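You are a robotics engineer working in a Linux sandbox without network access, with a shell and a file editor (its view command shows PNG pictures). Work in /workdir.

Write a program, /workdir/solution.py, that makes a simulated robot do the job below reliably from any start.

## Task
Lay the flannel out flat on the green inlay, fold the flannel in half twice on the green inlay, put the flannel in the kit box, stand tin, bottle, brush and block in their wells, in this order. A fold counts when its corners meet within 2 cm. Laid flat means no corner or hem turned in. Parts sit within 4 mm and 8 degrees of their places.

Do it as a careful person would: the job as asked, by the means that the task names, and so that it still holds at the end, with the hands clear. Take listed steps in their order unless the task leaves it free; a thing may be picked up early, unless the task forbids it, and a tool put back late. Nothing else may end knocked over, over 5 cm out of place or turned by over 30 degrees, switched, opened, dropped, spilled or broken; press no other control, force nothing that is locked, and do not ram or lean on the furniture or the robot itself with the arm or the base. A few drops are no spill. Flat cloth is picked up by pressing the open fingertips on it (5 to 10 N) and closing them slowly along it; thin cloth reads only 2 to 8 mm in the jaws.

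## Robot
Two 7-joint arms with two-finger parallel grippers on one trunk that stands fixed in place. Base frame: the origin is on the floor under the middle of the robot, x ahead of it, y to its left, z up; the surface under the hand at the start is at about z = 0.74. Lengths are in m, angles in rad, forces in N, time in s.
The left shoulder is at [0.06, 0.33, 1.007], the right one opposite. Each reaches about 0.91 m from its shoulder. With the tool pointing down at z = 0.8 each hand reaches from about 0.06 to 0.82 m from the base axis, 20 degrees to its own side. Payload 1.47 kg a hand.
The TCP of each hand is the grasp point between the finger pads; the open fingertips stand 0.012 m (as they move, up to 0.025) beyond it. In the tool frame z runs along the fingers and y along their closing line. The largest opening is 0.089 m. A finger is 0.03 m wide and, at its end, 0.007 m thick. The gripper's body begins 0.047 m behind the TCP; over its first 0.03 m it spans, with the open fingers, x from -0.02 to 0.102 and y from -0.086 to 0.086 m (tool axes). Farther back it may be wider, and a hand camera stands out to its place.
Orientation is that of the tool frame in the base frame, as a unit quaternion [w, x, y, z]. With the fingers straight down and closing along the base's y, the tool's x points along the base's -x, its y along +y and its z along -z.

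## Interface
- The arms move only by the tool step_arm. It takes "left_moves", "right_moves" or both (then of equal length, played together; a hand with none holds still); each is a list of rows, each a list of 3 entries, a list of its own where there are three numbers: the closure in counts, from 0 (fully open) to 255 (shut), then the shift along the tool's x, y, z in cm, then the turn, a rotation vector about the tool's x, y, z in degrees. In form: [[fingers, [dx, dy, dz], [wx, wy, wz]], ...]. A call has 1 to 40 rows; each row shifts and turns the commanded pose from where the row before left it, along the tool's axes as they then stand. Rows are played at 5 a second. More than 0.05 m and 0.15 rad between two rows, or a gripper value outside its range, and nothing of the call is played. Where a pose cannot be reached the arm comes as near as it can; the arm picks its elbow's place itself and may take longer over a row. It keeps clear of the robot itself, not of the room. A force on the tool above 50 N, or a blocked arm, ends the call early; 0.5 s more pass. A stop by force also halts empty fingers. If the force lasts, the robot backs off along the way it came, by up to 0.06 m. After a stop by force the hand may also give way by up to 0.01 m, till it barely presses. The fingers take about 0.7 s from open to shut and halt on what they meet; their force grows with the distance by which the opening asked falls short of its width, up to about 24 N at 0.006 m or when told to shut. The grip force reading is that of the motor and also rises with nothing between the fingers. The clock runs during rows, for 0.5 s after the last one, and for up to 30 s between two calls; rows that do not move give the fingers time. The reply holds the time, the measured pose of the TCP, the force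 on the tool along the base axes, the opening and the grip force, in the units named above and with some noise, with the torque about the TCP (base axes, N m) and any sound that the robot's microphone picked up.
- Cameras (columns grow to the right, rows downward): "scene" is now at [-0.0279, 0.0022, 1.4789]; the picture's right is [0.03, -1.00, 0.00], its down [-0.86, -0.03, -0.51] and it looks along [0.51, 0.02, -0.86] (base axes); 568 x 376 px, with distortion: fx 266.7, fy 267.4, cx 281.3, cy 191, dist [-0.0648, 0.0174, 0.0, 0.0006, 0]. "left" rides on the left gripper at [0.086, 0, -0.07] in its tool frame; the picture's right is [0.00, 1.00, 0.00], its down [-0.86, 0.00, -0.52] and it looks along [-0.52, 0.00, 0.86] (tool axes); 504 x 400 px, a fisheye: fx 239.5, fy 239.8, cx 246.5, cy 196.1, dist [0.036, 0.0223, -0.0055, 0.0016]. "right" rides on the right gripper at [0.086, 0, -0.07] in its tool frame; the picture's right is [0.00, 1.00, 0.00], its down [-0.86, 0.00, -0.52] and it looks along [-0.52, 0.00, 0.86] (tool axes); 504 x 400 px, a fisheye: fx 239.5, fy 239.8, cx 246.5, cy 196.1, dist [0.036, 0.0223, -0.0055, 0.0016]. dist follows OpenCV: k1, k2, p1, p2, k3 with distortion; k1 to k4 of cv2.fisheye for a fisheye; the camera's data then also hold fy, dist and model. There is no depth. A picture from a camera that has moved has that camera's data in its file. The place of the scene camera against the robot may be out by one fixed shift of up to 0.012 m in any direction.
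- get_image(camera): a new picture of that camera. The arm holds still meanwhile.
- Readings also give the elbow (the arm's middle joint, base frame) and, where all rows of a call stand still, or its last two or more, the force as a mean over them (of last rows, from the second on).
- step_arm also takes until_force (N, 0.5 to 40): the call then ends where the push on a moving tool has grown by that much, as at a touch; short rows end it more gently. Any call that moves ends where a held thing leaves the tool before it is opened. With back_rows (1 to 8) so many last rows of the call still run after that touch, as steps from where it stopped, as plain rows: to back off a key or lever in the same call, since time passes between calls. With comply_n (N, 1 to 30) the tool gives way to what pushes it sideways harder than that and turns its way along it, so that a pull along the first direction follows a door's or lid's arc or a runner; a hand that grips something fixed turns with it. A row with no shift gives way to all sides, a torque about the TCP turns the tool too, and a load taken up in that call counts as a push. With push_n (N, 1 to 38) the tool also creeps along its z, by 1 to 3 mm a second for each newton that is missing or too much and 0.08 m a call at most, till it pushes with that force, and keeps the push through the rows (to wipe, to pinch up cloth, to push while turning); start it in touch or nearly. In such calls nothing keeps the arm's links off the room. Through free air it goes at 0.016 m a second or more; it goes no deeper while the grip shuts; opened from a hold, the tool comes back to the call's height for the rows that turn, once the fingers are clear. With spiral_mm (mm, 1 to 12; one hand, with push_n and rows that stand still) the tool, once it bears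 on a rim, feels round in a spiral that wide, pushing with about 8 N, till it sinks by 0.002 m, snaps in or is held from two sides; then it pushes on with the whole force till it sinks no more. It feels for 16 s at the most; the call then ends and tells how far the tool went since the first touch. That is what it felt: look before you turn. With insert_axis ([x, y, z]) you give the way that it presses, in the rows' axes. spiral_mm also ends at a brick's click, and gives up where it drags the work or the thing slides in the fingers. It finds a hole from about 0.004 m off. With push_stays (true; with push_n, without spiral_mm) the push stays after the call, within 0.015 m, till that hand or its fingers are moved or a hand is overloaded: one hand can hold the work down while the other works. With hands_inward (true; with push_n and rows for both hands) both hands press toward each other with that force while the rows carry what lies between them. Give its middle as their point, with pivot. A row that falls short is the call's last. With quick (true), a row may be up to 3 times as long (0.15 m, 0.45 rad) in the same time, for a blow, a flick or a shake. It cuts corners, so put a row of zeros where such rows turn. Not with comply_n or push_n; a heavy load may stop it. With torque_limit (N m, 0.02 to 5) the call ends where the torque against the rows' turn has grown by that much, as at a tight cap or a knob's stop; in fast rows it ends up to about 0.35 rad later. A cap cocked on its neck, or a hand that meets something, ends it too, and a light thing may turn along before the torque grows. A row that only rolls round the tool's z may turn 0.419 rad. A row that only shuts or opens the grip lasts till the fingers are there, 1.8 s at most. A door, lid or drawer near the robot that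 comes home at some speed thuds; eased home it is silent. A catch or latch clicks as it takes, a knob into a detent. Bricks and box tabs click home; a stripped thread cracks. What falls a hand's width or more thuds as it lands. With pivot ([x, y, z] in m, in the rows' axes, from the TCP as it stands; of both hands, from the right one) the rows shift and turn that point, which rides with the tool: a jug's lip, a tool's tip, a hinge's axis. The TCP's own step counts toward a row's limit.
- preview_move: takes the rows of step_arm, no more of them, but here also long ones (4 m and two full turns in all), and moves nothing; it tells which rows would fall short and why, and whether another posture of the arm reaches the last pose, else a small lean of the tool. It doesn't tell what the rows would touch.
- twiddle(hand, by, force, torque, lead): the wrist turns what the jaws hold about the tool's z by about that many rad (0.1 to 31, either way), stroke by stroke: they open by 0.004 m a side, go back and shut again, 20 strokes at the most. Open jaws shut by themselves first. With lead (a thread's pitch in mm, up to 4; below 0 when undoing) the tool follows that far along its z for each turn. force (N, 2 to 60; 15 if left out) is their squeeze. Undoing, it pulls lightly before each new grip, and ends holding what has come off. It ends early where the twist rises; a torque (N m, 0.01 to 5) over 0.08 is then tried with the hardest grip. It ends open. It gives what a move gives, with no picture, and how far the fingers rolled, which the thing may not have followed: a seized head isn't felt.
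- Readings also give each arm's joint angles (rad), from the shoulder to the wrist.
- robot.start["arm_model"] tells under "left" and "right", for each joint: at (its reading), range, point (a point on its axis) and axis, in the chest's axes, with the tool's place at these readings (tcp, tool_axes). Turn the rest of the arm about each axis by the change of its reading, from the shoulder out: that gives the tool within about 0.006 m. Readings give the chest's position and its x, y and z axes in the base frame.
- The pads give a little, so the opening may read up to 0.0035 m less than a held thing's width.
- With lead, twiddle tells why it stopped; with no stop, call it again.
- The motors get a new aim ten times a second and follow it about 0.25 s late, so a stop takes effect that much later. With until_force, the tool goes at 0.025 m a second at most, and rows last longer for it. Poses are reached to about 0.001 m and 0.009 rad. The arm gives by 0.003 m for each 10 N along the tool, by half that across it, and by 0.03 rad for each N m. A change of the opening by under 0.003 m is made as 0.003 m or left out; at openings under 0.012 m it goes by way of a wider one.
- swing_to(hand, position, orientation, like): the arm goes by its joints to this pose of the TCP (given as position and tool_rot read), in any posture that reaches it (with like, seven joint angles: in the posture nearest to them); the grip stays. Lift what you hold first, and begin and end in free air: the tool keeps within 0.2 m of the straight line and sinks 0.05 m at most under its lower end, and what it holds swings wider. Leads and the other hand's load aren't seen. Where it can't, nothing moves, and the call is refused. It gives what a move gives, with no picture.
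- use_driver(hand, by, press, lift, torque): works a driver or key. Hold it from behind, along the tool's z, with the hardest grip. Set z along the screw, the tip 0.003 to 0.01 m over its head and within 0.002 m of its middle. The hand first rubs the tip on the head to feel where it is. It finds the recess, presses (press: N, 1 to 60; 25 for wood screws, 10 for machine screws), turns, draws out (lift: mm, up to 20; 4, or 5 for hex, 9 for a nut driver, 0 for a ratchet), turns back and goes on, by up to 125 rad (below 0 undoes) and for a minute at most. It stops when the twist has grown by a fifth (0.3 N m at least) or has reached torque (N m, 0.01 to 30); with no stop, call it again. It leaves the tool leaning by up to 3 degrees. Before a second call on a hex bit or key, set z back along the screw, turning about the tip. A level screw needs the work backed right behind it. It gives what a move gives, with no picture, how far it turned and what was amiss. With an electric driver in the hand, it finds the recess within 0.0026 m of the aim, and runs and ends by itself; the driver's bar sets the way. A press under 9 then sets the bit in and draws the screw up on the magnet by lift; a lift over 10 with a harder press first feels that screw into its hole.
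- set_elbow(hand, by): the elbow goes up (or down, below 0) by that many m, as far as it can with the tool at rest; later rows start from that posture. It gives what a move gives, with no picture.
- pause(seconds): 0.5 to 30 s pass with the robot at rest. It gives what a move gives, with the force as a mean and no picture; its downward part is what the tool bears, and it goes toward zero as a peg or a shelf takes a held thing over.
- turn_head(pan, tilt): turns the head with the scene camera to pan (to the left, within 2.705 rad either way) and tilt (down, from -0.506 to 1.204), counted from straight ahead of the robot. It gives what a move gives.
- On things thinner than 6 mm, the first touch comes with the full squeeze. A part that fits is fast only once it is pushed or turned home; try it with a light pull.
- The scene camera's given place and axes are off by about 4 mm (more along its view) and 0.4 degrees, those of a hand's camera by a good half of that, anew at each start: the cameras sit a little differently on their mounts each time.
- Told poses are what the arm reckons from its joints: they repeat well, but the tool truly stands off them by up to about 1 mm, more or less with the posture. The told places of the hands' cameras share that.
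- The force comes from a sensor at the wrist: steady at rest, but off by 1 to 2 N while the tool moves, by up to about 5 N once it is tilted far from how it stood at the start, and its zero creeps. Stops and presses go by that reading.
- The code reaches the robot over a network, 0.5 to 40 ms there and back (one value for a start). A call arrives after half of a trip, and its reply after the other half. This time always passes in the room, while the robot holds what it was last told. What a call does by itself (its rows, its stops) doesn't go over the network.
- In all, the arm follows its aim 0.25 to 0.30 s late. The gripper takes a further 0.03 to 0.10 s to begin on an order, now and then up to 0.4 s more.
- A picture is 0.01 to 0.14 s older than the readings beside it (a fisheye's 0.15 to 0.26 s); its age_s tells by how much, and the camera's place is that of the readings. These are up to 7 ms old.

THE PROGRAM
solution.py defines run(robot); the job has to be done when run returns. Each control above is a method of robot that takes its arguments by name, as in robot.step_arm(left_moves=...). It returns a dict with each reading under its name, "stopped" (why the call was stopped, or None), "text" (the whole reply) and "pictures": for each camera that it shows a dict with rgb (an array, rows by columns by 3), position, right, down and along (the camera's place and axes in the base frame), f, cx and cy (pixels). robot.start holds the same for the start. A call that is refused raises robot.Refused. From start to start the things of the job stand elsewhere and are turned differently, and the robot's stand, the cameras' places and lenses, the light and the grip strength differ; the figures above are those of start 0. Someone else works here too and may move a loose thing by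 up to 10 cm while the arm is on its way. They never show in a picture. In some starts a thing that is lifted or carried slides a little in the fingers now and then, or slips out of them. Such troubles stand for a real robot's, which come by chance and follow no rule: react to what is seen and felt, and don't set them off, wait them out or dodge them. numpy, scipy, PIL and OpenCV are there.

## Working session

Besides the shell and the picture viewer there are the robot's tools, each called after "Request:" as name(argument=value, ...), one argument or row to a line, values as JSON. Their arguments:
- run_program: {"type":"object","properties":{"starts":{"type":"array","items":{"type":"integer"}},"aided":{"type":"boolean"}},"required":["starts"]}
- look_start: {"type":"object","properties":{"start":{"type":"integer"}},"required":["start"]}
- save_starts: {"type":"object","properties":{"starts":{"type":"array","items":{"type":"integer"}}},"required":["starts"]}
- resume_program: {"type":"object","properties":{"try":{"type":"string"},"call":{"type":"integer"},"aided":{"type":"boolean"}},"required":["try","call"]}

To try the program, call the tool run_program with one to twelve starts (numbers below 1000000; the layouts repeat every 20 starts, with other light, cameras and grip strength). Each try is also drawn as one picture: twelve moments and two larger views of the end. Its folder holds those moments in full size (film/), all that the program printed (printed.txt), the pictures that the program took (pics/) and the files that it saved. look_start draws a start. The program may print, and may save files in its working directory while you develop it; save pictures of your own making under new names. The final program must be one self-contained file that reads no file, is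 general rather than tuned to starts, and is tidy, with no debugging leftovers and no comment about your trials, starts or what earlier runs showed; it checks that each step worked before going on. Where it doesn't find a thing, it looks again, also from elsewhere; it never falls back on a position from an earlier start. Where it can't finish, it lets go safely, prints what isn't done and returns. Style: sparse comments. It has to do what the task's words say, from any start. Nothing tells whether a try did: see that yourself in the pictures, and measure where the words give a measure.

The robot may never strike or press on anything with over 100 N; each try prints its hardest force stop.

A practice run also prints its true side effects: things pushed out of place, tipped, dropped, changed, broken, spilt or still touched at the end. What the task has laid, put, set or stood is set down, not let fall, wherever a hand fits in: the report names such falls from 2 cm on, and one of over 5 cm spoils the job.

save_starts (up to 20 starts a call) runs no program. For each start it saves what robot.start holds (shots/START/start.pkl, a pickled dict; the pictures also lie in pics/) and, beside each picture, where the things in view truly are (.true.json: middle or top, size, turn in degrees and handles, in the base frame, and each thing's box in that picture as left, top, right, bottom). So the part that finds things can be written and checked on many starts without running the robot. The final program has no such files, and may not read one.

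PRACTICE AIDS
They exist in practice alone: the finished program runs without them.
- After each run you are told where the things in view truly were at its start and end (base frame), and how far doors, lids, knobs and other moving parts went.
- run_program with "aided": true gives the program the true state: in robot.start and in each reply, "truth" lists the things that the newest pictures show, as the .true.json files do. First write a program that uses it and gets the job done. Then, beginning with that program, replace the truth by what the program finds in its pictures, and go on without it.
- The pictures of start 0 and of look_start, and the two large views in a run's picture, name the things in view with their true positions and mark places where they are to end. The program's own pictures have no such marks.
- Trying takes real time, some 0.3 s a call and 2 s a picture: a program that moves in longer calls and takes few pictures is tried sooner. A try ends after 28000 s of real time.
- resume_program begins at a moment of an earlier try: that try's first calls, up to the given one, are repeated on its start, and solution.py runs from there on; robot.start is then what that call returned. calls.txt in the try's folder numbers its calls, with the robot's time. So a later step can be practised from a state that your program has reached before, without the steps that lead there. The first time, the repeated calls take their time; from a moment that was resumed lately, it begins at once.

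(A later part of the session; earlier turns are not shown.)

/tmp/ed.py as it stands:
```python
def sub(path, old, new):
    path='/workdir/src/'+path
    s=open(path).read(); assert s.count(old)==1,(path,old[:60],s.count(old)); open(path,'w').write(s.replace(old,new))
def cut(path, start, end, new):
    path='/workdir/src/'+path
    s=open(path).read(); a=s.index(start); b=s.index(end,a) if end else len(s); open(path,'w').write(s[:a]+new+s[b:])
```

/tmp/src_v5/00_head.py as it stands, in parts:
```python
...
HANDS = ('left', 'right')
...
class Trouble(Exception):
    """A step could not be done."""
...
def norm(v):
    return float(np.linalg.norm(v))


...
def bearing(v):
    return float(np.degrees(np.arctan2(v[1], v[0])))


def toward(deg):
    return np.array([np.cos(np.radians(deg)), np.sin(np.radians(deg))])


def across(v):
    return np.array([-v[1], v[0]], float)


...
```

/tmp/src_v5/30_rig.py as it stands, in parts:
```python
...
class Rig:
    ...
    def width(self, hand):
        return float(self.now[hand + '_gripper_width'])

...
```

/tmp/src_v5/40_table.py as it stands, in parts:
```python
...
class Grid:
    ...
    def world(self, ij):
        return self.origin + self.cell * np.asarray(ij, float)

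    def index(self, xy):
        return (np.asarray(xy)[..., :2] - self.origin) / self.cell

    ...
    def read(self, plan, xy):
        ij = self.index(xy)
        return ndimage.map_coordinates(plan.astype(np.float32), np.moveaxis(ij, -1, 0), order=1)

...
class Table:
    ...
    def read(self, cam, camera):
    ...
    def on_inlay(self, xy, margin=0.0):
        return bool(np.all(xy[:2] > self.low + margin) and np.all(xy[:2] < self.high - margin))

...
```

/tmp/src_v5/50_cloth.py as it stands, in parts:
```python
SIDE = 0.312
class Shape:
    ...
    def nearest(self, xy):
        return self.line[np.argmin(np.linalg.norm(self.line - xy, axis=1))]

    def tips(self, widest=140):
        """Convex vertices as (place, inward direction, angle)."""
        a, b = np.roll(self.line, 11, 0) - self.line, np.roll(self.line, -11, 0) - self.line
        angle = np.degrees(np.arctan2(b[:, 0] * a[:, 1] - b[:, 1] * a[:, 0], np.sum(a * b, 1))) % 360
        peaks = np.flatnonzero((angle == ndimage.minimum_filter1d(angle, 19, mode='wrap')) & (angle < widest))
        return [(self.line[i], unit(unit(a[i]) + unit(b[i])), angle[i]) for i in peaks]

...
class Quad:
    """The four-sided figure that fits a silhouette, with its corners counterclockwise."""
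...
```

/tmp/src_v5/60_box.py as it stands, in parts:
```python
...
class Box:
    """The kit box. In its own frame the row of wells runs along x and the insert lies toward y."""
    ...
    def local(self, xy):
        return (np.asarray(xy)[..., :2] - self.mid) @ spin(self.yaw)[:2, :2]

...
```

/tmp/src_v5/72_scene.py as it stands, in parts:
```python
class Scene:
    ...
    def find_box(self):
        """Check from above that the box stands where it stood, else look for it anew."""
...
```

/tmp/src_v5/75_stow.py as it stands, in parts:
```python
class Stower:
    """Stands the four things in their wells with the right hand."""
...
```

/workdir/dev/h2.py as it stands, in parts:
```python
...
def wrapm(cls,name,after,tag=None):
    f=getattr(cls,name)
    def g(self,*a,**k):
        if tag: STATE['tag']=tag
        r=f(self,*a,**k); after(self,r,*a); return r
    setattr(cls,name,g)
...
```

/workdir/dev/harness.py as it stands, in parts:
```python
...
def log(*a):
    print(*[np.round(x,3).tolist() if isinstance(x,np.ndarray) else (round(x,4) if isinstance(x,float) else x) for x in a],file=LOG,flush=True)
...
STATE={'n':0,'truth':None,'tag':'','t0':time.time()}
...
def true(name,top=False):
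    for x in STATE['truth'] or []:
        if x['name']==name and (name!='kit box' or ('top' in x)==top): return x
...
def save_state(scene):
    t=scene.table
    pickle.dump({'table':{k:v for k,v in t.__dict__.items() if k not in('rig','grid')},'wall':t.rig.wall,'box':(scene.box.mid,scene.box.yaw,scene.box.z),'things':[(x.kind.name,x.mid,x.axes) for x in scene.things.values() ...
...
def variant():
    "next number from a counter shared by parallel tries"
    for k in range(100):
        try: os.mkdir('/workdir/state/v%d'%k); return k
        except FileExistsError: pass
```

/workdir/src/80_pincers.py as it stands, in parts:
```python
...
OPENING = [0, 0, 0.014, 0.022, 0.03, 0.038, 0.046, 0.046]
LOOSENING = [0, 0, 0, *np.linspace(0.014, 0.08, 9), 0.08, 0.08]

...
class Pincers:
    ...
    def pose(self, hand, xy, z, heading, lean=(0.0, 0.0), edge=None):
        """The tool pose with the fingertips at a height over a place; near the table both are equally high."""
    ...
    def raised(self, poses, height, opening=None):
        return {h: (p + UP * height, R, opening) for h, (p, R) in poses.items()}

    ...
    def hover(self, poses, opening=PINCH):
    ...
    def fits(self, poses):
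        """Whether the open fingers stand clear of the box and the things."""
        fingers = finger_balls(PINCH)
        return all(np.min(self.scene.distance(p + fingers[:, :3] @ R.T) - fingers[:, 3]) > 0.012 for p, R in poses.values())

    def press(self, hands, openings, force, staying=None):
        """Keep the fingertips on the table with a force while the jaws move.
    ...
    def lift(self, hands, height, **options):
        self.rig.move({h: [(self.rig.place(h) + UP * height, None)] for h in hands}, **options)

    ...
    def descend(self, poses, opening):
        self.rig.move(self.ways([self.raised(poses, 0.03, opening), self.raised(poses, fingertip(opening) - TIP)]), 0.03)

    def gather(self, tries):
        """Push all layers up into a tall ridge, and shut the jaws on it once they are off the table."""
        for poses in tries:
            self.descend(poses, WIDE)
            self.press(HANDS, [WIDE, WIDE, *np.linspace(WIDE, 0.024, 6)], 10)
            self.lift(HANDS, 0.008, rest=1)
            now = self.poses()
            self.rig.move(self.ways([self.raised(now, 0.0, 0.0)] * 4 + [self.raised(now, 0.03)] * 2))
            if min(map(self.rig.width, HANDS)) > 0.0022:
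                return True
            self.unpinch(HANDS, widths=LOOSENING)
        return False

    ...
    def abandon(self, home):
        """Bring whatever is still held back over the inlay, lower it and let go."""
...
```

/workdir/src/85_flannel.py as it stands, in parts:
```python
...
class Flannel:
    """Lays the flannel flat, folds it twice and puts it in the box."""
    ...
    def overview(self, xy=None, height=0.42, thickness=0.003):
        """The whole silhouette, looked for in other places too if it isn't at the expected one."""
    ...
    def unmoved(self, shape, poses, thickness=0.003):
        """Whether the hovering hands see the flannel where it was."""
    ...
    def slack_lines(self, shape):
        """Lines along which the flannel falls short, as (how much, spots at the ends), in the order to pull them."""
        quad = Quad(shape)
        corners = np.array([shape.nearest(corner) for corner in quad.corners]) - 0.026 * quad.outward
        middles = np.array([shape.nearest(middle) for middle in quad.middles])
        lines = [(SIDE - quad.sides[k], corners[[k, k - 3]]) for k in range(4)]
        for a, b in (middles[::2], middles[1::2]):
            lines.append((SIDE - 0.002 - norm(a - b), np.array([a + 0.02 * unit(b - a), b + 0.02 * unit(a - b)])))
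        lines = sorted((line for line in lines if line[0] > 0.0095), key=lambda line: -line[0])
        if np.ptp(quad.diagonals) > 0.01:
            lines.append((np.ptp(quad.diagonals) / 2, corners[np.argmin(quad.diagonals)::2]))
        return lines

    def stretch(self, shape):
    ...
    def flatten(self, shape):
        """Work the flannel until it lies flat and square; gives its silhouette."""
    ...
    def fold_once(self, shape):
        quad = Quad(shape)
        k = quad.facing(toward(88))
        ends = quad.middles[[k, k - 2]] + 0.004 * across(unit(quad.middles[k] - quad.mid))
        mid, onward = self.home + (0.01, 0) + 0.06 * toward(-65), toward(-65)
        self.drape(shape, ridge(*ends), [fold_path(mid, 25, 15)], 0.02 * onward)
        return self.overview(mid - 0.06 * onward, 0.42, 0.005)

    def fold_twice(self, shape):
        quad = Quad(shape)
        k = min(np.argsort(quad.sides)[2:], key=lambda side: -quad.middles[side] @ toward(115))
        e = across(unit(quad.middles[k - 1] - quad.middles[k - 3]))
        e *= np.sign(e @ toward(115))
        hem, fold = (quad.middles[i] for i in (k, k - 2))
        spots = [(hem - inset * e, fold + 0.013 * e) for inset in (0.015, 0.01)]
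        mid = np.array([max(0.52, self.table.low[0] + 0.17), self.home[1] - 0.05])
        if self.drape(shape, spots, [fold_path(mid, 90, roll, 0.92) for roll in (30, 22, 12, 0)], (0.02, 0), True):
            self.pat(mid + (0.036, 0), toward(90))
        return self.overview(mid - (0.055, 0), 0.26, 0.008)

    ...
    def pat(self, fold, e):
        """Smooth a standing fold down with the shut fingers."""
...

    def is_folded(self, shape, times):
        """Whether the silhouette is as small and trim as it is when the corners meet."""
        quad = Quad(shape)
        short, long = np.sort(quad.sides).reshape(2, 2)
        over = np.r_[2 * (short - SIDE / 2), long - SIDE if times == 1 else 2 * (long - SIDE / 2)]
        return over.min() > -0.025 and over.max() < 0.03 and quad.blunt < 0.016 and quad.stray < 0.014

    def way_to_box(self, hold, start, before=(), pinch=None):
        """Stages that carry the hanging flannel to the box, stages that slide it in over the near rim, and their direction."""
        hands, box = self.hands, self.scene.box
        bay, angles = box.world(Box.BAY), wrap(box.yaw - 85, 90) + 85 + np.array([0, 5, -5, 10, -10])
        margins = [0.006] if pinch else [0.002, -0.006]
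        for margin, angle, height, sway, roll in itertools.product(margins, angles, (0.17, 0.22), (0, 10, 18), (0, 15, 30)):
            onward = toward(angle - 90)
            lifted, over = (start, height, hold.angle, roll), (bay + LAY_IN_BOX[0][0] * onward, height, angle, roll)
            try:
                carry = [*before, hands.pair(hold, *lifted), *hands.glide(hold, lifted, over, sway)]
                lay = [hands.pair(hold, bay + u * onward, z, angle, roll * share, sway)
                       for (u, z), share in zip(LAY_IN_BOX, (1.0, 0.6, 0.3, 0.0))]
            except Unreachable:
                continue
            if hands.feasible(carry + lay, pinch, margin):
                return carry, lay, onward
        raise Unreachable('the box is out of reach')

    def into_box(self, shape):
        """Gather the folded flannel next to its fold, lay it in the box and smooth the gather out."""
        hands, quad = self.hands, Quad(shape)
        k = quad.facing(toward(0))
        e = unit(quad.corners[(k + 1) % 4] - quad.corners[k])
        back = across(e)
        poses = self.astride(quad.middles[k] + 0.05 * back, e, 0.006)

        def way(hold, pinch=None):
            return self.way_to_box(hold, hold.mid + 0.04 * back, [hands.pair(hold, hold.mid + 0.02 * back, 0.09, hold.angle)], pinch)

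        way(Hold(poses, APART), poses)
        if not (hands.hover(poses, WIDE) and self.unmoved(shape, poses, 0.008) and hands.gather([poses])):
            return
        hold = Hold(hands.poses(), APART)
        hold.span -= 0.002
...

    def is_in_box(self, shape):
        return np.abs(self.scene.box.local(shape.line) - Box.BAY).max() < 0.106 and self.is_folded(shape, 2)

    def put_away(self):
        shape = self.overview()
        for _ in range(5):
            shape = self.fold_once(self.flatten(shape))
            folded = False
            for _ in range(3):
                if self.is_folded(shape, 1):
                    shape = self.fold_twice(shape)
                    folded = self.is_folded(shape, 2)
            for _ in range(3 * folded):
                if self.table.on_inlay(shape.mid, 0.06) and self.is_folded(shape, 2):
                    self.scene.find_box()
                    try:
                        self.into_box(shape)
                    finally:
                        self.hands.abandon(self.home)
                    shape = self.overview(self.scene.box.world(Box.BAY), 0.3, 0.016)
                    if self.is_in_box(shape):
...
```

```bash
cd /workdir; cp -r src /tmp/src_v6; cat > /tmp/e1.py <<'E'
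exec(open('/tmp/ed.py').read())
sub('80_pincers.py',"[self.raised(now, 0.0, 0.0)] * 4 + [self.raised(now, 0.03)] * 2","[self.raised(now, 0.0, 0.0)] + [self.raised(now, 0.03)] * 2")
sub('80_pincers.py',"LOOSENING = [0, 0, 0, *np.linspace(0.014, 0.08, 9), 0.08, 0.08]","LOOSENING = [0] * 7 + [*np.linspace(0.014, 0.08, 9), 0.08, 0.08]\nSQUARING = [0.048, 0.048, *np.linspace(0.048, 0.02, 9), 0.02]")
cut('85_flannel.py',"        corners = np.array([shape.nearest(corner) for corner in quad.corners]) - 0.026","        middles = np.array([shape.nearest","""        tips = np.array([shape.nearest(corner) for corner in quad.corners])
        corners = tips - 0.026 * quad.outward
""")
cut('85_flannel.py',"        if np.ptp(quad.diagonals) > 0.01:","        return lines\n","""        spans = np.linalg.norm(tips[:2] - tips[2:], axis=1)
        if np.ptp(spans) > 0.007:
            k = np.argmin(spans)
            ends = np.where(quad.gaps[:, None] < 0.009, tips - 0.014 * quad.outward, corners)[k::2]
            lines.append((max(1.1 * (quad.diagonals[1 - k] - quad.diagonals[k]) - 0.007, 0.001), ends))
""")
sub('85_flannel.py',"        hem, fold = (quad.middles[i] for i in (k, k - 2))","        hem, fold = (quad.middles[i] + 0.002 * across(e) for i in (k, k - 2))")
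sub('85_flannel.py',"self.pat(mid + (0.036, 0), toward(90))\n        return self.overview(mid - (0.055, 0), 0.26, 0.008)","self.pat(mid + (0.029, 0), toward(90))\n        return self.overview(mid - (0.055, 0), 0.26, 0.006)")
cut('85_flannel.py',"    def is_folded(self, shape, times):","    def way_to_box",'''    def is_folded(self, shape, times):
        """Whether the silhouette is about that of a flannel folded so many times."""
        quad = Quad(shape)
        short, long = np.sort(quad.sides).reshape(2, 2)
        if times == 2:
            return short[0] > 0.135 and long[1] < 0.19 and shape.area > 0.2 * SIDE ** 2
        over = np.r_[2 * (short - SIDE / 2), long - SIDE]
        return over.min() > -0.025 and over.max() < 0.03 and quad.blunt < 0.016 and quad.stray < 0.014

    def loose_corner(self, quad):
        return int(np.argmax(quad.outward @ toward(135)))

    def stagger(self, shape):
        """How far layers of the twice folded flannel stick out, where 1 is the most with corners that meet."""
        quad = Quad(shape)
        k = self.loose_corner(quad)
        return max(quad.gaps[k] / 0.0072, (quad.sides[[k - 1, k]].max() - SIDE / 2) / 0.0115)

    def square_up(self, shape):
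        """Close the jaws across the four loose corners, which draws the layers together."""
        hands, quad = self.hands, Quad(shape)
        k = self.loose_corner(quad)
        poses = {'left': hands.pose('left', quad.corners[k] - 0.016 * quad.outward[k], 0.005, bearing(-quad.outward[k]))}
        if hands.fits(poses) and hands.hover(poses, SQUARING[0]) and self.unmoved(shape, poses, 0.006):
            hands.descend(poses, SQUARING[0])
            hands.press(['left'], SQUARING, 4)
            hands.lift(['left'], 0.06)
        return self.overview(shape.mid, 0.26, 0.006)

    def fold(self, shape):
        shape = self.fold_once(shape)
        for _ in range(3):
            if self.is_folded(shape, 1):
                shape = self.fold_twice(shape)
        for enough in (0.45, 0.7, 0.9):
            if self.is_folded(shape, 2) and self.stagger(shape) > enough:
                shape = self.square_up(shape)
        return shape

''')
s=open('/workdir/src/85_flannel.py').read()
s=s[:s.index("    def is_in_box(self, shape):")]+'''    def is_in_box(self, shape):
        reach = np.percentile(np.abs(self.scene.box.local(shape.line) - Box.BAY), 96, axis=0)
        return np.all(reach < Box.BAY_HALF + 0.002) and Quad(shape).sides.max() < 0.19 and shape.area > 0.15 * SIDE ** 2

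    def put_away(self):
        shape = self.overview()
        for leeway in (1.0, 1.0, 1.1, 1.2, 1.3, 1.5, 2.0):
            shape = self.fold(self.flatten(shape))
            for _ in range(3 * (self.stagger(shape) < leeway)):
                if self.table.on_inlay(shape.mid, 0.06) and self.is_folded(shape, 2):
                    self.scene.find_box()
                    try:
                        self.into_box(shape)
                    finally:
                        self.hands.abandon(self.home)
                    shape = self.overview(self.scene.box.world(Box.BAY), 0.3, 0.012)
                    if self.is_in_box(shape):
                        return
        raise Trouble('the flannel is not folded in the box')
'''
open('/workdir/src/85_flannel.py','w').write(s)
E
python /tmp/e1.py; grep -n "3 \* (self.stagger" src/85_flannel.py; cat dev/drycloth.py
```

```text
624:            for _ in range(3 * (self.stagger(shape) < leeway)):
import sys,time
exec(open('/workdir/dev/dry.py').read())
src=open('/workdir/dev/plancheck.py').read(); exec(src[src.index('FULL='):src.index('for n in')])
def poly(t,P):
    m=np.zeros(t.grid.shape,np.uint8); cv2.fillPoly(m,[np.int32(np.round(t.grid.index(np.array(P))))[:,::-1]],1); return Shape(t.grid,m>0)
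def rect(t,c,a,b,ang,skew=0): return poly(t,[c+toward(ang)*u*a/2+across(toward(ang))*(v*b/2+u*skew) for u,v in((1,1),(-1,1),(-1,-1),(1,-1))])
Flannel.closer=lambda s,shape,h,tip:(shape,tip); Flannel.unmoved=lambda *a:True; RELEASE=1
for nm in('pull','drape'):
    def w(s,*a,f=getattr(Flannel,nm),nm=nm,**k):
        x=f(s,*a,**k)
        if not x: out.append('NO'+nm)
        return x
    setattr(Flannel,nm,w)
_ab=Pincers.abandon
def ab(s,h): out.append('ABANDON'); _ab(s,h)
Pincers.abandon=ab
_go=Pincers.go
def go(s,st,*a,**k):
    r=_go(s,st,*a,**k); LE.append(max(norm(aim_of(x[h][1])[1]) for x in st for h in x))
    if not r: out.append('GOFAIL')
    return r
Pincers.go=go
import os
SD=[(1,-1)]
_ch=Pincers.choose
def ch(s,paths,pinches=(None,),*a,**k):
    p,i=_ch(s,paths,pinches,*a,**k)
    if list(pinches)==[None] and p: out.append('[%s]'%('E%d,%d'%(p[0][3],100*(p[0][0][1]-p[-1][0][1])) if p[0][3] else 'flat%d'%p[-1][3]))
    return p,i
Pincers.choose=ch
if os.environ.get('WHY'):
    _re=Rig.rehearse
    def re(s,poses,q=None,cl=None):
        g,e=_re(s,poses,q,cl)
        if cl and g<=0.006:
            qq=dict(q); op=dict(s.opening)
            for k,stage in enumerate(zip(*poses.values())):
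                bad=None
                for h,(p,R,w) in zip(poses,stage):
                    x=s.chain[h].solve(p,R,qq[h],rounds=10); op[h]=w
                    if x is None or not s.chain[h].allows(x): bad=('limit',h,x if x is None else np.round(x,2)); break
                    qq[h]=x
                    if cl(h,x,w)<=0.006: bad=('scene',h)
                if not bad and s.off_wall('right',qq['right'])<=0.002: bad=('wall',np.round(qq['right'],2))
                if not bad and s.room(qq,op)<=0.006: bad=('arms',)
                if bad: print('   why',n,len(out),k,'/',len(poses[h]),round(g,3),*bad,[np.round(x[0],2) for x in stage]); break
        return g,e
    Rig.rehearse=re
    _fl=Rig.fly
    def fl(s,ways,**k):
        a={h:(np.round(s.place(h),2),round(aim_of(s.axes(h))[0])) for h in HANDS}; x=_fl(s,ways,**k)
        if not x: print('   nofly',n,len(out),a,{h:(np.round(w[-1][0],2),round(aim_of(w[-1][1])[0])) for h,w in ways.items()})
        return x
    Rig.fly=fl
    _rc=Rig.reach
    def rc(s,h,place,hd,lean=(0,0),along=None):
        try: return _rc(s,h,place,hd,lean,along)
        except Unreachable:
            if along is None: print('   unreach',n,len(out),h,np.round(place(aim(hd,lean)),2),round(hd))
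            raise
    Rig.reach=rc
for n in (map(int,sys.argv[1:]) if sys.argv[1:] else range(20)):
    r=Dry(n); r.thin=True; rig=Rig(r); t=Table(rig); t.survey(t.read(Cam(r.start['pictures']['scene']),'scene')); t.park(); tr=truth(n); sc=Scene(t); t.look=lambda h:True
    c=np.array(tr['kit box']['centre'][:2]); k=np.array(tr['kit box top']['top'][:2]); sc.box=Box(c,bearing(c-k)-90,t.z)
    sc.things={k.name:true_thing(k,tr[FULL[k.name]],n) for k in KINDS}; out=[]; f=Flannel(sc); f.is_thin=lambda h:True; G=t.mid; H=f.home; t0=time.time()
    def step(name,fn,shape,xy=H,h=0.42):
        global cloth_plan,LE
        LE=[0]; cloth_plan=lambda *a:(shape.mask,np.ones_like(shape.mask)); f.overview(xy,h); ta=r.t
        try: x=fn(shape)
        except Unreachable: x='UNREACH'
        out.append('%s%s(%d,%ds)'%(name,'' if x is True or isinstance(x,Shape) or x is None else ' '+str(x).upper(),max(LE),r.t-ta))
    def heap(s,m=1):
        global cloth_plan
        A=H+(-0.12,-0.16)+0.45*toward(58); cone=poly(t,[A,A-toward(58+m*17)*0.29,A-toward(58)*0.39,A-toward(58-m*10)*0.28]); cloth_plan=lambda *a:(cone.mask,None); return f.open_heap(s)
    def spread(away):
        def fn(s):
            f.let_go_at=[p for p,_,_ in s.tips() if (p-s.mid)@toward(away)>0]; plan=f.plan_spread(s,f.hems(s,Quad(s))[:1 if s.area>0.07 else 2],SD[0])
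            return bool(plan) and f.spread(s,*plan)
        return fn
    sc.box_moved=lambda:False
    if os.environ.get('BOX'):
        step('f1',f.fold_once,rect(t,H,.312,.312,3)); c=H+(0.01,0); step('f2',f.fold_twice,rect(t,c,.312,.158,25),c)
        c=np.array([max(0.52,t.low[0]+0.17)-0.055,H[1]-0.05]); step('box',f.into_box,rect(t,c,.16,.16,0),c,0.26); b=sc.box.world(Box.BAY); step('in',lambda s:bool(f.is_in_box(s)),rect(t,b,.16,.16,sc.box.yaw),b,0.3)
        print(n,np.round(G,2),' '.join(out),'short',r.short,'gap %.3f'%r.worst,'%.0fs'%(time.time()-t0),flush=True); continue
    for m in(1,-1): step('heap',lambda s:heap(s,m),poly(t,[G+(-0.18,-0.05),G+(-0.05,0.07),G+(0.13,0),G+(0,-0.05)])); E=np.mean(f.let_go_at,0); sd=1 if E[0]>G[0] else -1; f.let_go_at=[]; step('kite%d'%sd,spread(90-90*sd),poly(t,[E+(0,0.19),E+(-sd*0.28,0.07),E+(-sd*0.13,-0.21),E+(0,-0.14)]))
    if os.environ.get('KITE'): print(n,' '.join(out),flush=True); continue
    for nm,away,ang in(('near',0,0),('far',180,0),('L',-60,30),('R',60,-30),): step(nm,spread(away),rect(t,H,.312,.312,ang) if ang==0 else rect(t,H+(0.02,0),.312,.312,ang))
    SD[0]=[1]
    for nm,away in(('Rhem',90),('Lhem',-90)): step(nm,spread(away),rect(t,H+(0.01,0),.312,.312,5))
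    SD[0]=(1,-1)
    if os.environ.get('SPR'): c=H+(0.01,0); step('f2',f.fold_twice,rect(t,c,.312,.158,25),c); print(n,np.round(G,2),' '.join(out),'short',r.short,'gap %.3f'%r.worst,'%.0fs'%(time.time()-t0),flush=True); continue
    E=np.array([np.clip(0.57,G[0]+0.01,G[0]+0.08),H[1]+0.05]); step('tri',spread(0),poly(t,[E+(0,0.21),E+(-0.225,0),E+(0,-0.21)]))
    for sk in(0.01,-0.01): step('sq',f.stretch,rect(t,H,.312,.312,0,sk))
    for k in range(4): step('p%d'%k,lambda s:next((str(u) for u in(0,.35) for P in [(Quad(s).corners-0.026*Quad(s).outward)[[k,k-3]]] if f.pull(s,P+u*(s.mid-P.mean(0)),0.02)),False),rect(t,H,.312,.312,0)); t.park()
    for k in range(2): step('m%d'%k,lambda s:f.pull(s,(Quad(s).middles*0.87+0.13*s.mid)[k::2],0.02),rect(t,H,.312,.312,0)); t.park()
    for k in range(4): step('w%d'%k,lambda s:f.wipe_open(s,Quad(s),k) or f.rig.opening['left']>0.07 or f.rig.opening['right']>0.07,rect(t,H,.312,.312,0)); t.park()
    for sx in(1,-1): step('turn%d'%sx,lambda s:f.turn_over(s,H+(sx*0.15,0.15)),rect(t,H,.312,.312,-5*sx))
    step('f1',f.fold_once,rect(t,H,.312,.312,3))
    c=H+(0.01,0); step('f2',f.fold_twice,rect(t,c,.312,.158,25),c)
    c=np.array([max(0.52,t.low[0]+0.17)-0.055,H[1]-0.05]); step('box',f.into_box,rect(t,c,.16,.16,0),c,0.26); b=sc.box.world(Box.BAY); step('in',lambda s:bool(f.is_in_box(s)),rect(t,b,.16,.16,sc.box.yaw),b,0.3)
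    step('fetch',lambda s:f.fetch(s) or f.hands.holding(['right']),rect(t,b,.16,.16,sc.box.yaw),b); _ab(f.hands,H)
    print(n,np.round(G,2),round(H[1]-G[1],2),' '.join(out),'short',r.short,'gap %.3f'%r.worst,'sw',r.swings,'%.0fs'%(time.time()-t0),flush=True)
```

```bash
cd /workdir; sed -i "s|c=np.array(\[max(0.52,t.low\[0\]+0.17)-0.055,H\[1\]-0.05\]); step('box',f.into_box,rect(t,c,.16,.16,0),c,0.26); b=sc.box.world(Box.BAY); step('in',lambda s:bool(f.is_in_box(s)),rect(t,b,.16,.16,sc.box.yaw),b,0.3)\$|c=np.array([max(0.52,t.low[0]+0.17)-0.055,H[1]-0.05]); step('jog',lambda s:(f.square_up(s),None)[1],rect(t,c,.16,.16,0),c,0.26); step('box',f.into_box,rect(t,c,.16,.16,0),c,0.26); b=sc.box.world(Box.BAY); step('in',lambda s:bool(f.is_in_box(s)),rect(t,b,.16,.16,sc.box.yaw),b,0.3)|" dev/drycloth.py; (BOX=1 python dev/drycloth.py 0 1 2 3 4 5 6 7 8 9 > /tmp/d1.txt 2>&1 &  BOX=1 python dev/drycloth.py 10 11 12 13 14 15 16 17 18 19 > /tmp/d2.txt 2>&1; wait); cat /tmp/d1.txt /tmp/d2.txt
```

```text
0 [0.47 0.1 ] [flat15] f1(14,23s) [flat30] f2(33,25s) jog(0,9s) box(24,23s) in(0,0s) short 0 gap 0.016 1s
1 [0.48 0.16] [flat15] f1(14,23s) [flat30] f2(33,25s) jog(0,9s) box(14,19s) in(0,0s) short 0 gap 0.027 1s
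2 [0.52 0.05] [flat15] f1(16,23s) [flat22] f2(26,25s) jog(0,9s) box(14,23s) in(0,0s) short 0 gap 0.034 1s
3 [0.47 0.15] [flat15] f1(14,23s) [flat22] f2(26,25s) jog(0,9s) box(16,24s) in(0,0s) short 0 gap 0.022 1s
4 [0.48 0.09] [flat15] f1(14,23s) [flat30] f2(33,25s) jog(0,9s) box(16,24s) in(0,0s) short 0 gap 0.027 1s
5 [0.58 0.05] [flat15] f1(28,24s) [flat30] f2(33,28s) jog(0,9s) box(14,19s) in(0,0s) short 0 gap 0.016 1s
6 [0.62 0.21] [flat15] f1(17,20s) [flat30] f2(40,32s) jog(0,9s) box(14,19s) in(0,0s) short 0 gap 0.034 1s
7 [0.47 0.16] [flat15] f1(14,23s) [flat30] f2(33,25s) jog(0,9s) box(14,19s) in(0,0s) short 0 gap 0.020 1s
8 [0.53 0.2 ] [flat15] f1(14,23s) [flat30] f2(33,25s) jog(0,9s) box(14,19s) in(0,0s) short 0 gap 0.019 1s
9 [0.51 0.2 ] [flat15] f1(14,23s) [flat30] f2(34,25s) jog(0,9s) box(14,19s) in(0,0s) short 0 gap 0.017 1s
10 [0.53 0.15] [flat15] f1(14,23s) [flat30] f2(33,25s) jog(0,9s) box(15,20s) in(0,0s) short 0 gap 0.016 1s
11 [0.46 0.14] [flat15] f1(14,23s) [flat30] f2(33,25s) jog(0,9s) box(14,23s) in(0,0s) short 0 gap 0.027 1s
12 [0.47 0.15] [flat15] f1(14,23s) [flat30] f2(36,25s) jog(0,9s) box(14,19s) in(0,0s) short 0 gap 0.015 1s
13 [0.48 0.21] [flat15] f1(14,20s) [flat30] f2(33,25s) jog(0,11s) box(14,19s) in(0,0s) short 0 gap 0.014 1s
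14 [0.53 0.19] [flat15] f1(14,20s) [flat30] f2(38,29s) jog(0,9s) box(14,19s) in(0,0s) short 0 gap 0.011 1s
15 [0.52 0.09] [flat15] f1(14,23s) [flat30] f2(33,25s) jog(0,9s) box(14,24s) in(0,0s) short 0 gap 0.034 1s
16 [0.57 0.15] [flat15] f1(14,23s) [flat30] f2(33,28s) jog(0,9s) box(14,19s) in(0,0s) short 0 gap 0.034 1s
17 [0.47 0.15] [flat15] f1(14,23s) [flat30] f2(33,25s) jog(0,9s) box(14,18s) in(0,0s) short 0 gap 0.020 1s
18 [0.47 0.14] [flat15] f1(14,20s) [flat22] f2(26,29s) jog(0,9s) box(17,19s) in(0,0s) short 0 gap 0.032 1s
19 [0.51 0.15] [flat15] f1(14,20s) [flat30] f2(33,29s) jog(0,9s) box(14,19s) in(0,0s) short 0 gap 0.024 1s
```

```bash
cd /workdir; cat > dev/x14.py <<'E'
V=variant(); LIMIT=3000
_ov=Flannel.overview
def overview(self,*a,**k):
    if STATE.get('flat') and time.time()-STATE['t0']>LIMIT: raise Trouble('time')
    return _ov(self,*a,**k)
Flannel.overview=overview
_fl=Flannel.flatten
def flatten(self,s):
    STATE['flat']=True; s=_fl(self,s); STATE['flat']=False
    if true('flannel'): C=np.array(true('flannel')['own_corners']); log('NOTE flat',round(time.time()-STATE['t0']),C)
    if time.time()-STATE['t0']>LIMIT-200: raise Trouble('time')
    return s
Flannel.flatten=flatten
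wrapm(Pincers,'choose',lambda s,p,paths,pinches=(None,),*a:list(pinches)==[None] and log('NOTE',p[0] and ('E%d'%(p[0][0][3]) if p[0][0][3] else 'flat')))
wrapm(Pincers,'gather',lambda s,r,t:log('NOTE gather',STATE['n'],r,[s.rig.width(h) for h in HANDS]))
wrapm(Scene,'box_moved',lambda s,r,*a:log('NOTE boxmoved',STATE['n'],r),'bm')
def spread_mm():
    f=true('flannel')
    if not f: return ''
    C=np.array(f['own_corners']); return 'xy %.0f 3d %.0f'%tuple(1e3*max(norm((a-b)[:k]) for a in C for b in C) for k in(2,3)),np.round(1e3*(C-C.mean(0)*(1,1,0)-(0,0,.74))).astype(int).tolist()
wrapm(Flannel,'fold_twice',lambda s,r,*a:log('NOTE fold2',*spread_mm(),'stagger %.2f'%s.stagger(r)))
wrapm(Flannel,'square_up',lambda s,r,*a:log('NOTE jog',*spread_mm(),'stagger %.2f'%s.stagger(r)))
wrapm(Flannel,'is_in_box',lambda s,r,*a:log('NOTE box',*spread_mm(),r))
_pa=Flannel.put_away
def put_away(self):
    log('variant',V); save_state(self.scene)
    try: _pa(self)
    except Trouble as e:
        log('NOTE trouble',repr(e)); STATE['flat']=False; self.hands.abandon(self.home); raise
    log('NOTE items',round(time.time()-STATE['t0']))
Flannel.put_away=put_away
_stow=Stower.stow
def stow(self,kind):
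    if time.time()-STATE['t0']>LIMIT+200: raise Trouble('time')
    return _stow(self,kind)
Stower.stow=stow
E
sed -i "s/^wrapm(Flannel,'is_folded'.*/wrapm(Flannel,'is_folded',lambda s,r,sh,k:k==1 and r and log('FOLDED',k,r))/" dev/h3.py; cat lg.sh
```

```text
#!/bin/bash
# compact cloth log: ./lg.sh 027 [starts]
r=$1; shift
for d in $(if [ $# -gt 0 ]; then for n in "$@"; do echo runs/${r}_start$n; done; else ls -d runs/${r}_start* | sort -V; fi); do echo "== $d"
grep -E "^(variant|VIEW|DRAW|SPREAD|PINCH|GOFAIL|GONE|MOVED|ABANDON|PULL|TURN_OVER|DRAPE|LIFTED|UNPINCH|WIPE_OPEN|FLATTEN|FOLD|FOLDED|INTO_BOX|INBOX|FETCH|CRASH|END|NOTE)" $d/log.txt | sed -E 's/^SPREAD.*, (-?1)\)/s\1/; s/^PINCH [0-9]+ True/P/; s/^PULL [0-9]+ True/PL/; s/^WIPE_OPEN [0-9]+/WIPE/; s/^DRAW [0-9]+ True/D/; s/, /,/g; s/0\.00//g; s/ FR,FL,NL,NR//; s/area 0?/a/; s/sides //; s/diag //; s/blunt /b/; s/stray /s/; s/open 0?//; s/ \| / /' | tr '\n' ' ' | sed 's/VIEW/\n/g'; echo; done
```

```bash
cd /workdir; ./lg.sh 053 64 66 71 | cut -c1-210; grep -v '^#' runs/053_start68/log.txt | sed -n '/NOTE items/,$p' | cut -c1-260; grep SURVEY runs/053_start68/log.txt | cut -c1-600
```

```text
== runs/053_start64
variant 8 
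 44 a.28 [301,130,80,386] [399,173] b116 s26 .27 d [105,153,190,82,258,56]  P [2] D P [29] D P [29] NOTE E28 
 76 a.44 [117,245,220,295] [314,312] b46 s28 .42 d [219,133,151,104,227,115]  SPREAD None P [16] D P [23] D ABANDON 100 
 103 a.24 [226,180,215,88] [298,188] b48 s22 .22 d [83,112,144,96,82,178]  UNPINCH 111 UNPINCH 111 UNPINCH 117 UNPINCH 117 UNPINCH 123 UNPINCH 123 UNPINCH 129 UNPINCH 129 PINCH 129 False [0.0461] DRAW 129 False
 133 a.24 [188,209,242,80] [311,174] b57 s21 .23 d [71,121,144,108,92,178]  UNPINCH 141 UNPINCH 141 UNPINCH 147 UNPINCH 147 P [23] D P [29] D ABANDON 168 NOTE trouble Trouble('time') ABANDON 168 END 169 2399 
== runs/053_start66
variant 5 
 43 a.30 [200,236,327,46] [348,214] b52 s18 .29 d [112,192,244,64,294,57]  P [25] D P [32] NOTE E10 
 64 a.60 [284,254,151,306] [387,307] b12 s9 .58 d [271,301,277,102,373,197]  s-1 P [32,21] NOTE flat 
 78 a.65 [268,292,261,201] [394,319] b22 s18 .64 d [281,288,173,263,404,285]  s-1 P [25,25] NOTE flat 
 92 a.70 [244,286,249,257] [375,358] b19 s14 .68 d [255,267,261,207,392,299] tuck [47,21,36,3] P [25] D P [25] NOTE E10 
 112 a.72 [267,321,211,287] [422,343] b23 s20 .69 d [300,247,242,200,415,258] tuck [81,28,7,17] s-1 P [21,21] NOTE flat 
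 126 a.82 [262,265,282,327] [409,393] b29 s23 .79 d [303,255,239,210,385,319] tuck [70,29,9,15] WIPE  
 135 a.86 [327,278,267,286] [406,410] b28 s21 .83 d [303,261,241,217,387,329] tuck [77,28,8,16] P [21,29] NOTE E10 DRAPE 145 True 
 148 a.63 [215,299,187,305] [363,362] b8 s9 .61 d [299,119,312,103,326,323]  WIPE  
 157 a.64 [301,187,304,216] [364,363] b6 s9 .61 d [299,122,315,103,330,323]  WIPE  
 166 a.64 [301,188,304,215] [363,363] b5 s9 .61 d [300,122,315,106,331,324]  TURN_OVER 166  s-1 P [21,21] NOTE flat 
 180 a.75 [291,240,308,243] [378,392] b12 s10 .73 d [306,245,291,234,381,384] tuck [10,7,9,5] s1 P [15,25] NOTE E10 NOTE trouble Trouble('time') ABANDON 191 END 194 1956 
== runs/053_start71
variant 9 
 45 a.32 [236,235,321,32] [340,241] b43 s20 .31 d [106,181,220,87,274,40]  P [19] D GONE left [0.374,0.138] DRAW 58 False ABANDON 58 
 61 a.32 [343,87,146,298] [397,163] b23 s12 .31 d [131,262,213,131,305,52]  P [25] D P [28] D P [28] NOTE E10 
 92 a.84 [315,327,309,211] [423,391] b28 s19 .82 d [275,304,187,274,392,338] tuck [44,43,8,11] s-1 P [25,19] NOTE flat 
 107 a.95 [314,318,306,282] [432,429] b34 s24 .91 d [288,301,250,266,421,355] tuck [27,68,14,5] WIPE  
 116 a.95 [315,320,303,279] [432,427] b32 s23 .91 d [305,301,250,250,420,354] tuck [16,66,14,6] WIPE  
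 125 a.95 [315,320,303,280] [432,428] b32 s23 .91 d [306,301,250,251,421,354] tuck [15,66,14,7] WIPE  
 134 a.94 [314,318,302,280] [431,426] b30 s23 .91 d [306,301,248,251,421,352] tuck [14,68,15,5] SPREAD None P [19,15] NOTE E28 DRAPE 143 True 
 146 a.73 [314,217,309,233] [389,380] b6 s4 .7 d [156,303,125,310,328,345] tuck [74,89,5,4] WIPE  
 155 a.73 [315,217,309,233] [390,379] b5 s5 .7 d [156,303,125,310,329,345] tuck [75,90,5,5] WIPE  
 165 a.73 [314,216,310,235] [389,381] b3 s4 .7 d [156,303,126,312,329,347] tuck [75,90,3,5] TURN_OVER 165  s-1 P [25,28] NOTE flat 
 180 a.98 [314,292,313,309] [442,426] b7 s9 .94 d [305,306,300,303,431,427] tuck [8,10,9,3] NOTE side 92 14 PL 
 192 a1.00 [297,313,314,312] [429,444] b7 s12 .95 d [308,307,310,311,439,436] tuck [6,14,1,0] NOTE 49 8 PL 
 202 a.99 [295,311,316,311] [435,436] b5 s11 .95 d [313,308,307,314,447,432] tuck [5,12,1,2] P [19,19] NOTE E28 DRAPE 211 True 
 214 a.72 [220,312,221,312] [387,377] b5 s10 .7 d [130,310,161,308,335,348] tuck [88,71,12,2] WIPE  
 224 a.72 [218,312,221,313] [387,376] b6 s10 .7 d [130,309,161,308,334,347] tuck [88,72,14,2] WIPE  
 233 a.72 [219,311,220,313] [387,376] b4 s10 .7 d [130,309,161,308,334,347] tuck [88,72,14,1] TURN_OVER 233  s-1 P [25,19] NOTE flat NOTE trouble Trouble('time') ABANDON 245 END 248 1956 
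NOTE items 1484
SURVEY [0.424, -0.179] 182.833 ('tin', [0.6251, -0.2343, 0.7633], 'tilt 2.5 match 0.86', ('err', [-0.9, 0.7, 0.3], 0)) ('bottle', [0.7202, -0.2587, 0.753], 'tilt 90.9 match 0.86', ('err', [-0.8, -0.7, 2.0], 90)) ('brush', [0.6332, -0.1348, 0.7738], 'tilt 0.4 m
BOX [0.4246, -0.1793] 182.6334 [0.425, -0.179, 0.755]
INSPECT ('tin', [0.6249, -0.235, 0.7633], 'tilt 1.3 match 0.85', ('err', [-1.1, -0.0, 0.3], 0))
PLAN 0 ([-0.0, -0.0, -1.0], [0.495, -0.273, 0.766], 16)
PICK True
CARRY False
BOX [0.4246, -0.1793] 182.6536 [0.425, -0.179, 0.755]
SURVEY [0.424, -0.179] 182.5946 ('bottle', [0.7192, -0.2585, 0.7541], 'tilt 90.2 match 0.88', ('err', [-1.8, -0.5, 3.1], 90)) ('brush', [0.6326, -0.1352, 0.7746], 'tilt 0.3 match 0.70', ('err', [-0.4, -1.2, 1.6], 0)) ('block', [0.6293, -0.0493, 0.7749], 'tilt 
SURVEY [0.422, -0.181] 182.7822 ('bottle', [0.7189, -0.2587, 0.753], 'tilt 90.8 match 0.88', ('err', [-2.1, -0.7, 2.0], 90)) ('brush', [0.632, -0.1351, 0.7737], 'tilt 0.3 match 0.67', ('err', [-1.0, -1.1, 0.7], 0)) ('block', [0.6286, -0.049, 0.7738], 'tilt 1.6
SURVEY [0.424, -0.18] 182.8364 ('bottle', [0.7196, -0.2582, 0.7543], 'tilt 90.7 match 0.86', ('err', [-1.4, -0.2, 3.3], 90)) ('brush', [0.6328, -0.1351, 0.7749], 'tilt 0.3 match 0.71', ('err', [-0.2, -1.1, 1.9], 0)) ('block', [0.6295, -0.0491, 0.7753], 'tilt 1
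SURVEY [0.424, -0.179] 182.6286 ('bottle', [0.7193, -0.2585, 0.7528], 'tilt 91.4 match 0.88', ('err', [-1.7, -0.5, 1.8], 90)) ('brush', [0.6327, -0.1349, 0.7737], 'tilt 0.3 match 0.69', ('err', [-0.3, -0.9, 0.7], 0)) ('block', [0.6294, -0.0489, 0.7743], 'tilt 
END 273 1776
SURVEY [0.424, -0.179] 182.6861 ('tin', [0.625, -0.2339, 0.7644], 'tilt 3.0 match 0.83', ('err', [-1.0, 1.1, 1.4], 0)) ('bottle', [0.719, -0.258, 0.7544], 'tilt 91.0 match 0.86', ('err', [-2.0, -0.0, 3.4], 90)) ('brush', [0.6324, -0.1348, 0.775], 'tilt 0.3 match 0.68', ('err', [-0.6, -0.8, 2.0], 0)) ('block', [0.6291, -0.049, 0.7756], 'tilt 1.7 match 0.86', ('err', [-0.9, -1.0, -0.4], 0))
SURVEY [0.424, -0.179] 182.833 ('tin', [0.6251, -0.2343, 0.7633], 'tilt 2.5 match 0.86', ('err', [-0.9, 0.7, 0.3], 0)) ('bottle', [0.7202, -0.2587, 0.753], 'tilt 90.9 match 0.86', ('err', [-0.8, -0.7, 2.0], 90)) ('brush', [0.6332, -0.1348, 0.7738], 'tilt 0.4 match 0.70', ('err', [0.2, -0.8, 0.8], 0)) ('block', [0.6299, -0.0484, 0.7746], 'tilt 1.8 match 0.86', ('err', [-0.1, -0.4, -1.4], 0))
SURVEY [0.424, -0.179] 182.5946 ('bottle', [0.7192, -0.2585, 0.7541], 'tilt 90.2 match 0.88', ('err', [-1.8, -0.5, 3.1], 90)) ('brush', [0.6326, -0.1352, 0.7746], 'tilt 0.3 match 0.70', ('err', [-0.4, -1.2, 1.6], 0)) ('block', [0.6293, -0.0493, 0.7749], 'tilt 1.6 match 0.86', ('err', [-0.7, -1.3, -1.1], 0))
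SURVEY [0.422, -0.181] 182.7822 ('bottle', [0.7189, -0.2587, 0.753], 'tilt 90.8 match 0.88', ('err', [-2.1, -0.7, 2.0], 90)) ('brush', [0.632, -0.1351, 0.7737], 'tilt 0.3 match 0.67', ('err', [-1.0, -1.1, 0.7], 0)) ('block', [0.6286, -0.049, 0.7738], 'tilt 1.6 match 0.86', ('err', [-1.4, -1.0, -2.2], 0))
SURVEY [0.424, -0.18] 182.8364 ('bottle', [0.7196, -0.2582, 0.7543], 'tilt 90.7 match 0.86', ('err', [-1.4, -0.2, 3.3], 90)) ('brush', [0.6328, -0.1351, 0.7749], 'tilt 0.3 match 0.71', ('err', [-0.2, -1.1, 1.9], 0)) ('block', [0.6295, -0.0491, 0.7753], 'tilt 1.7 match 0.85', ('err', [-0.5, -1.1, -0.7], 0))
SURVEY [0.424, -0.179] 182.6286 ('bottle', [0.7193, -0.2585, 0.7528], 'tilt 91.4 match 0.88', ('err', [-1.7, -0.5, 1.8], 90)) ('brush', [0.6327, -0.1349, 0.7737], 'tilt 0.3 match 0.69', ('err', [-0.3, -0.9, 0.7], 0)) ('block', [0.6294, -0.0489, 0.7743], 'tilt 1.4 match 0.85', ('err', [-0.6, -0.9, -1.7], 0))
```

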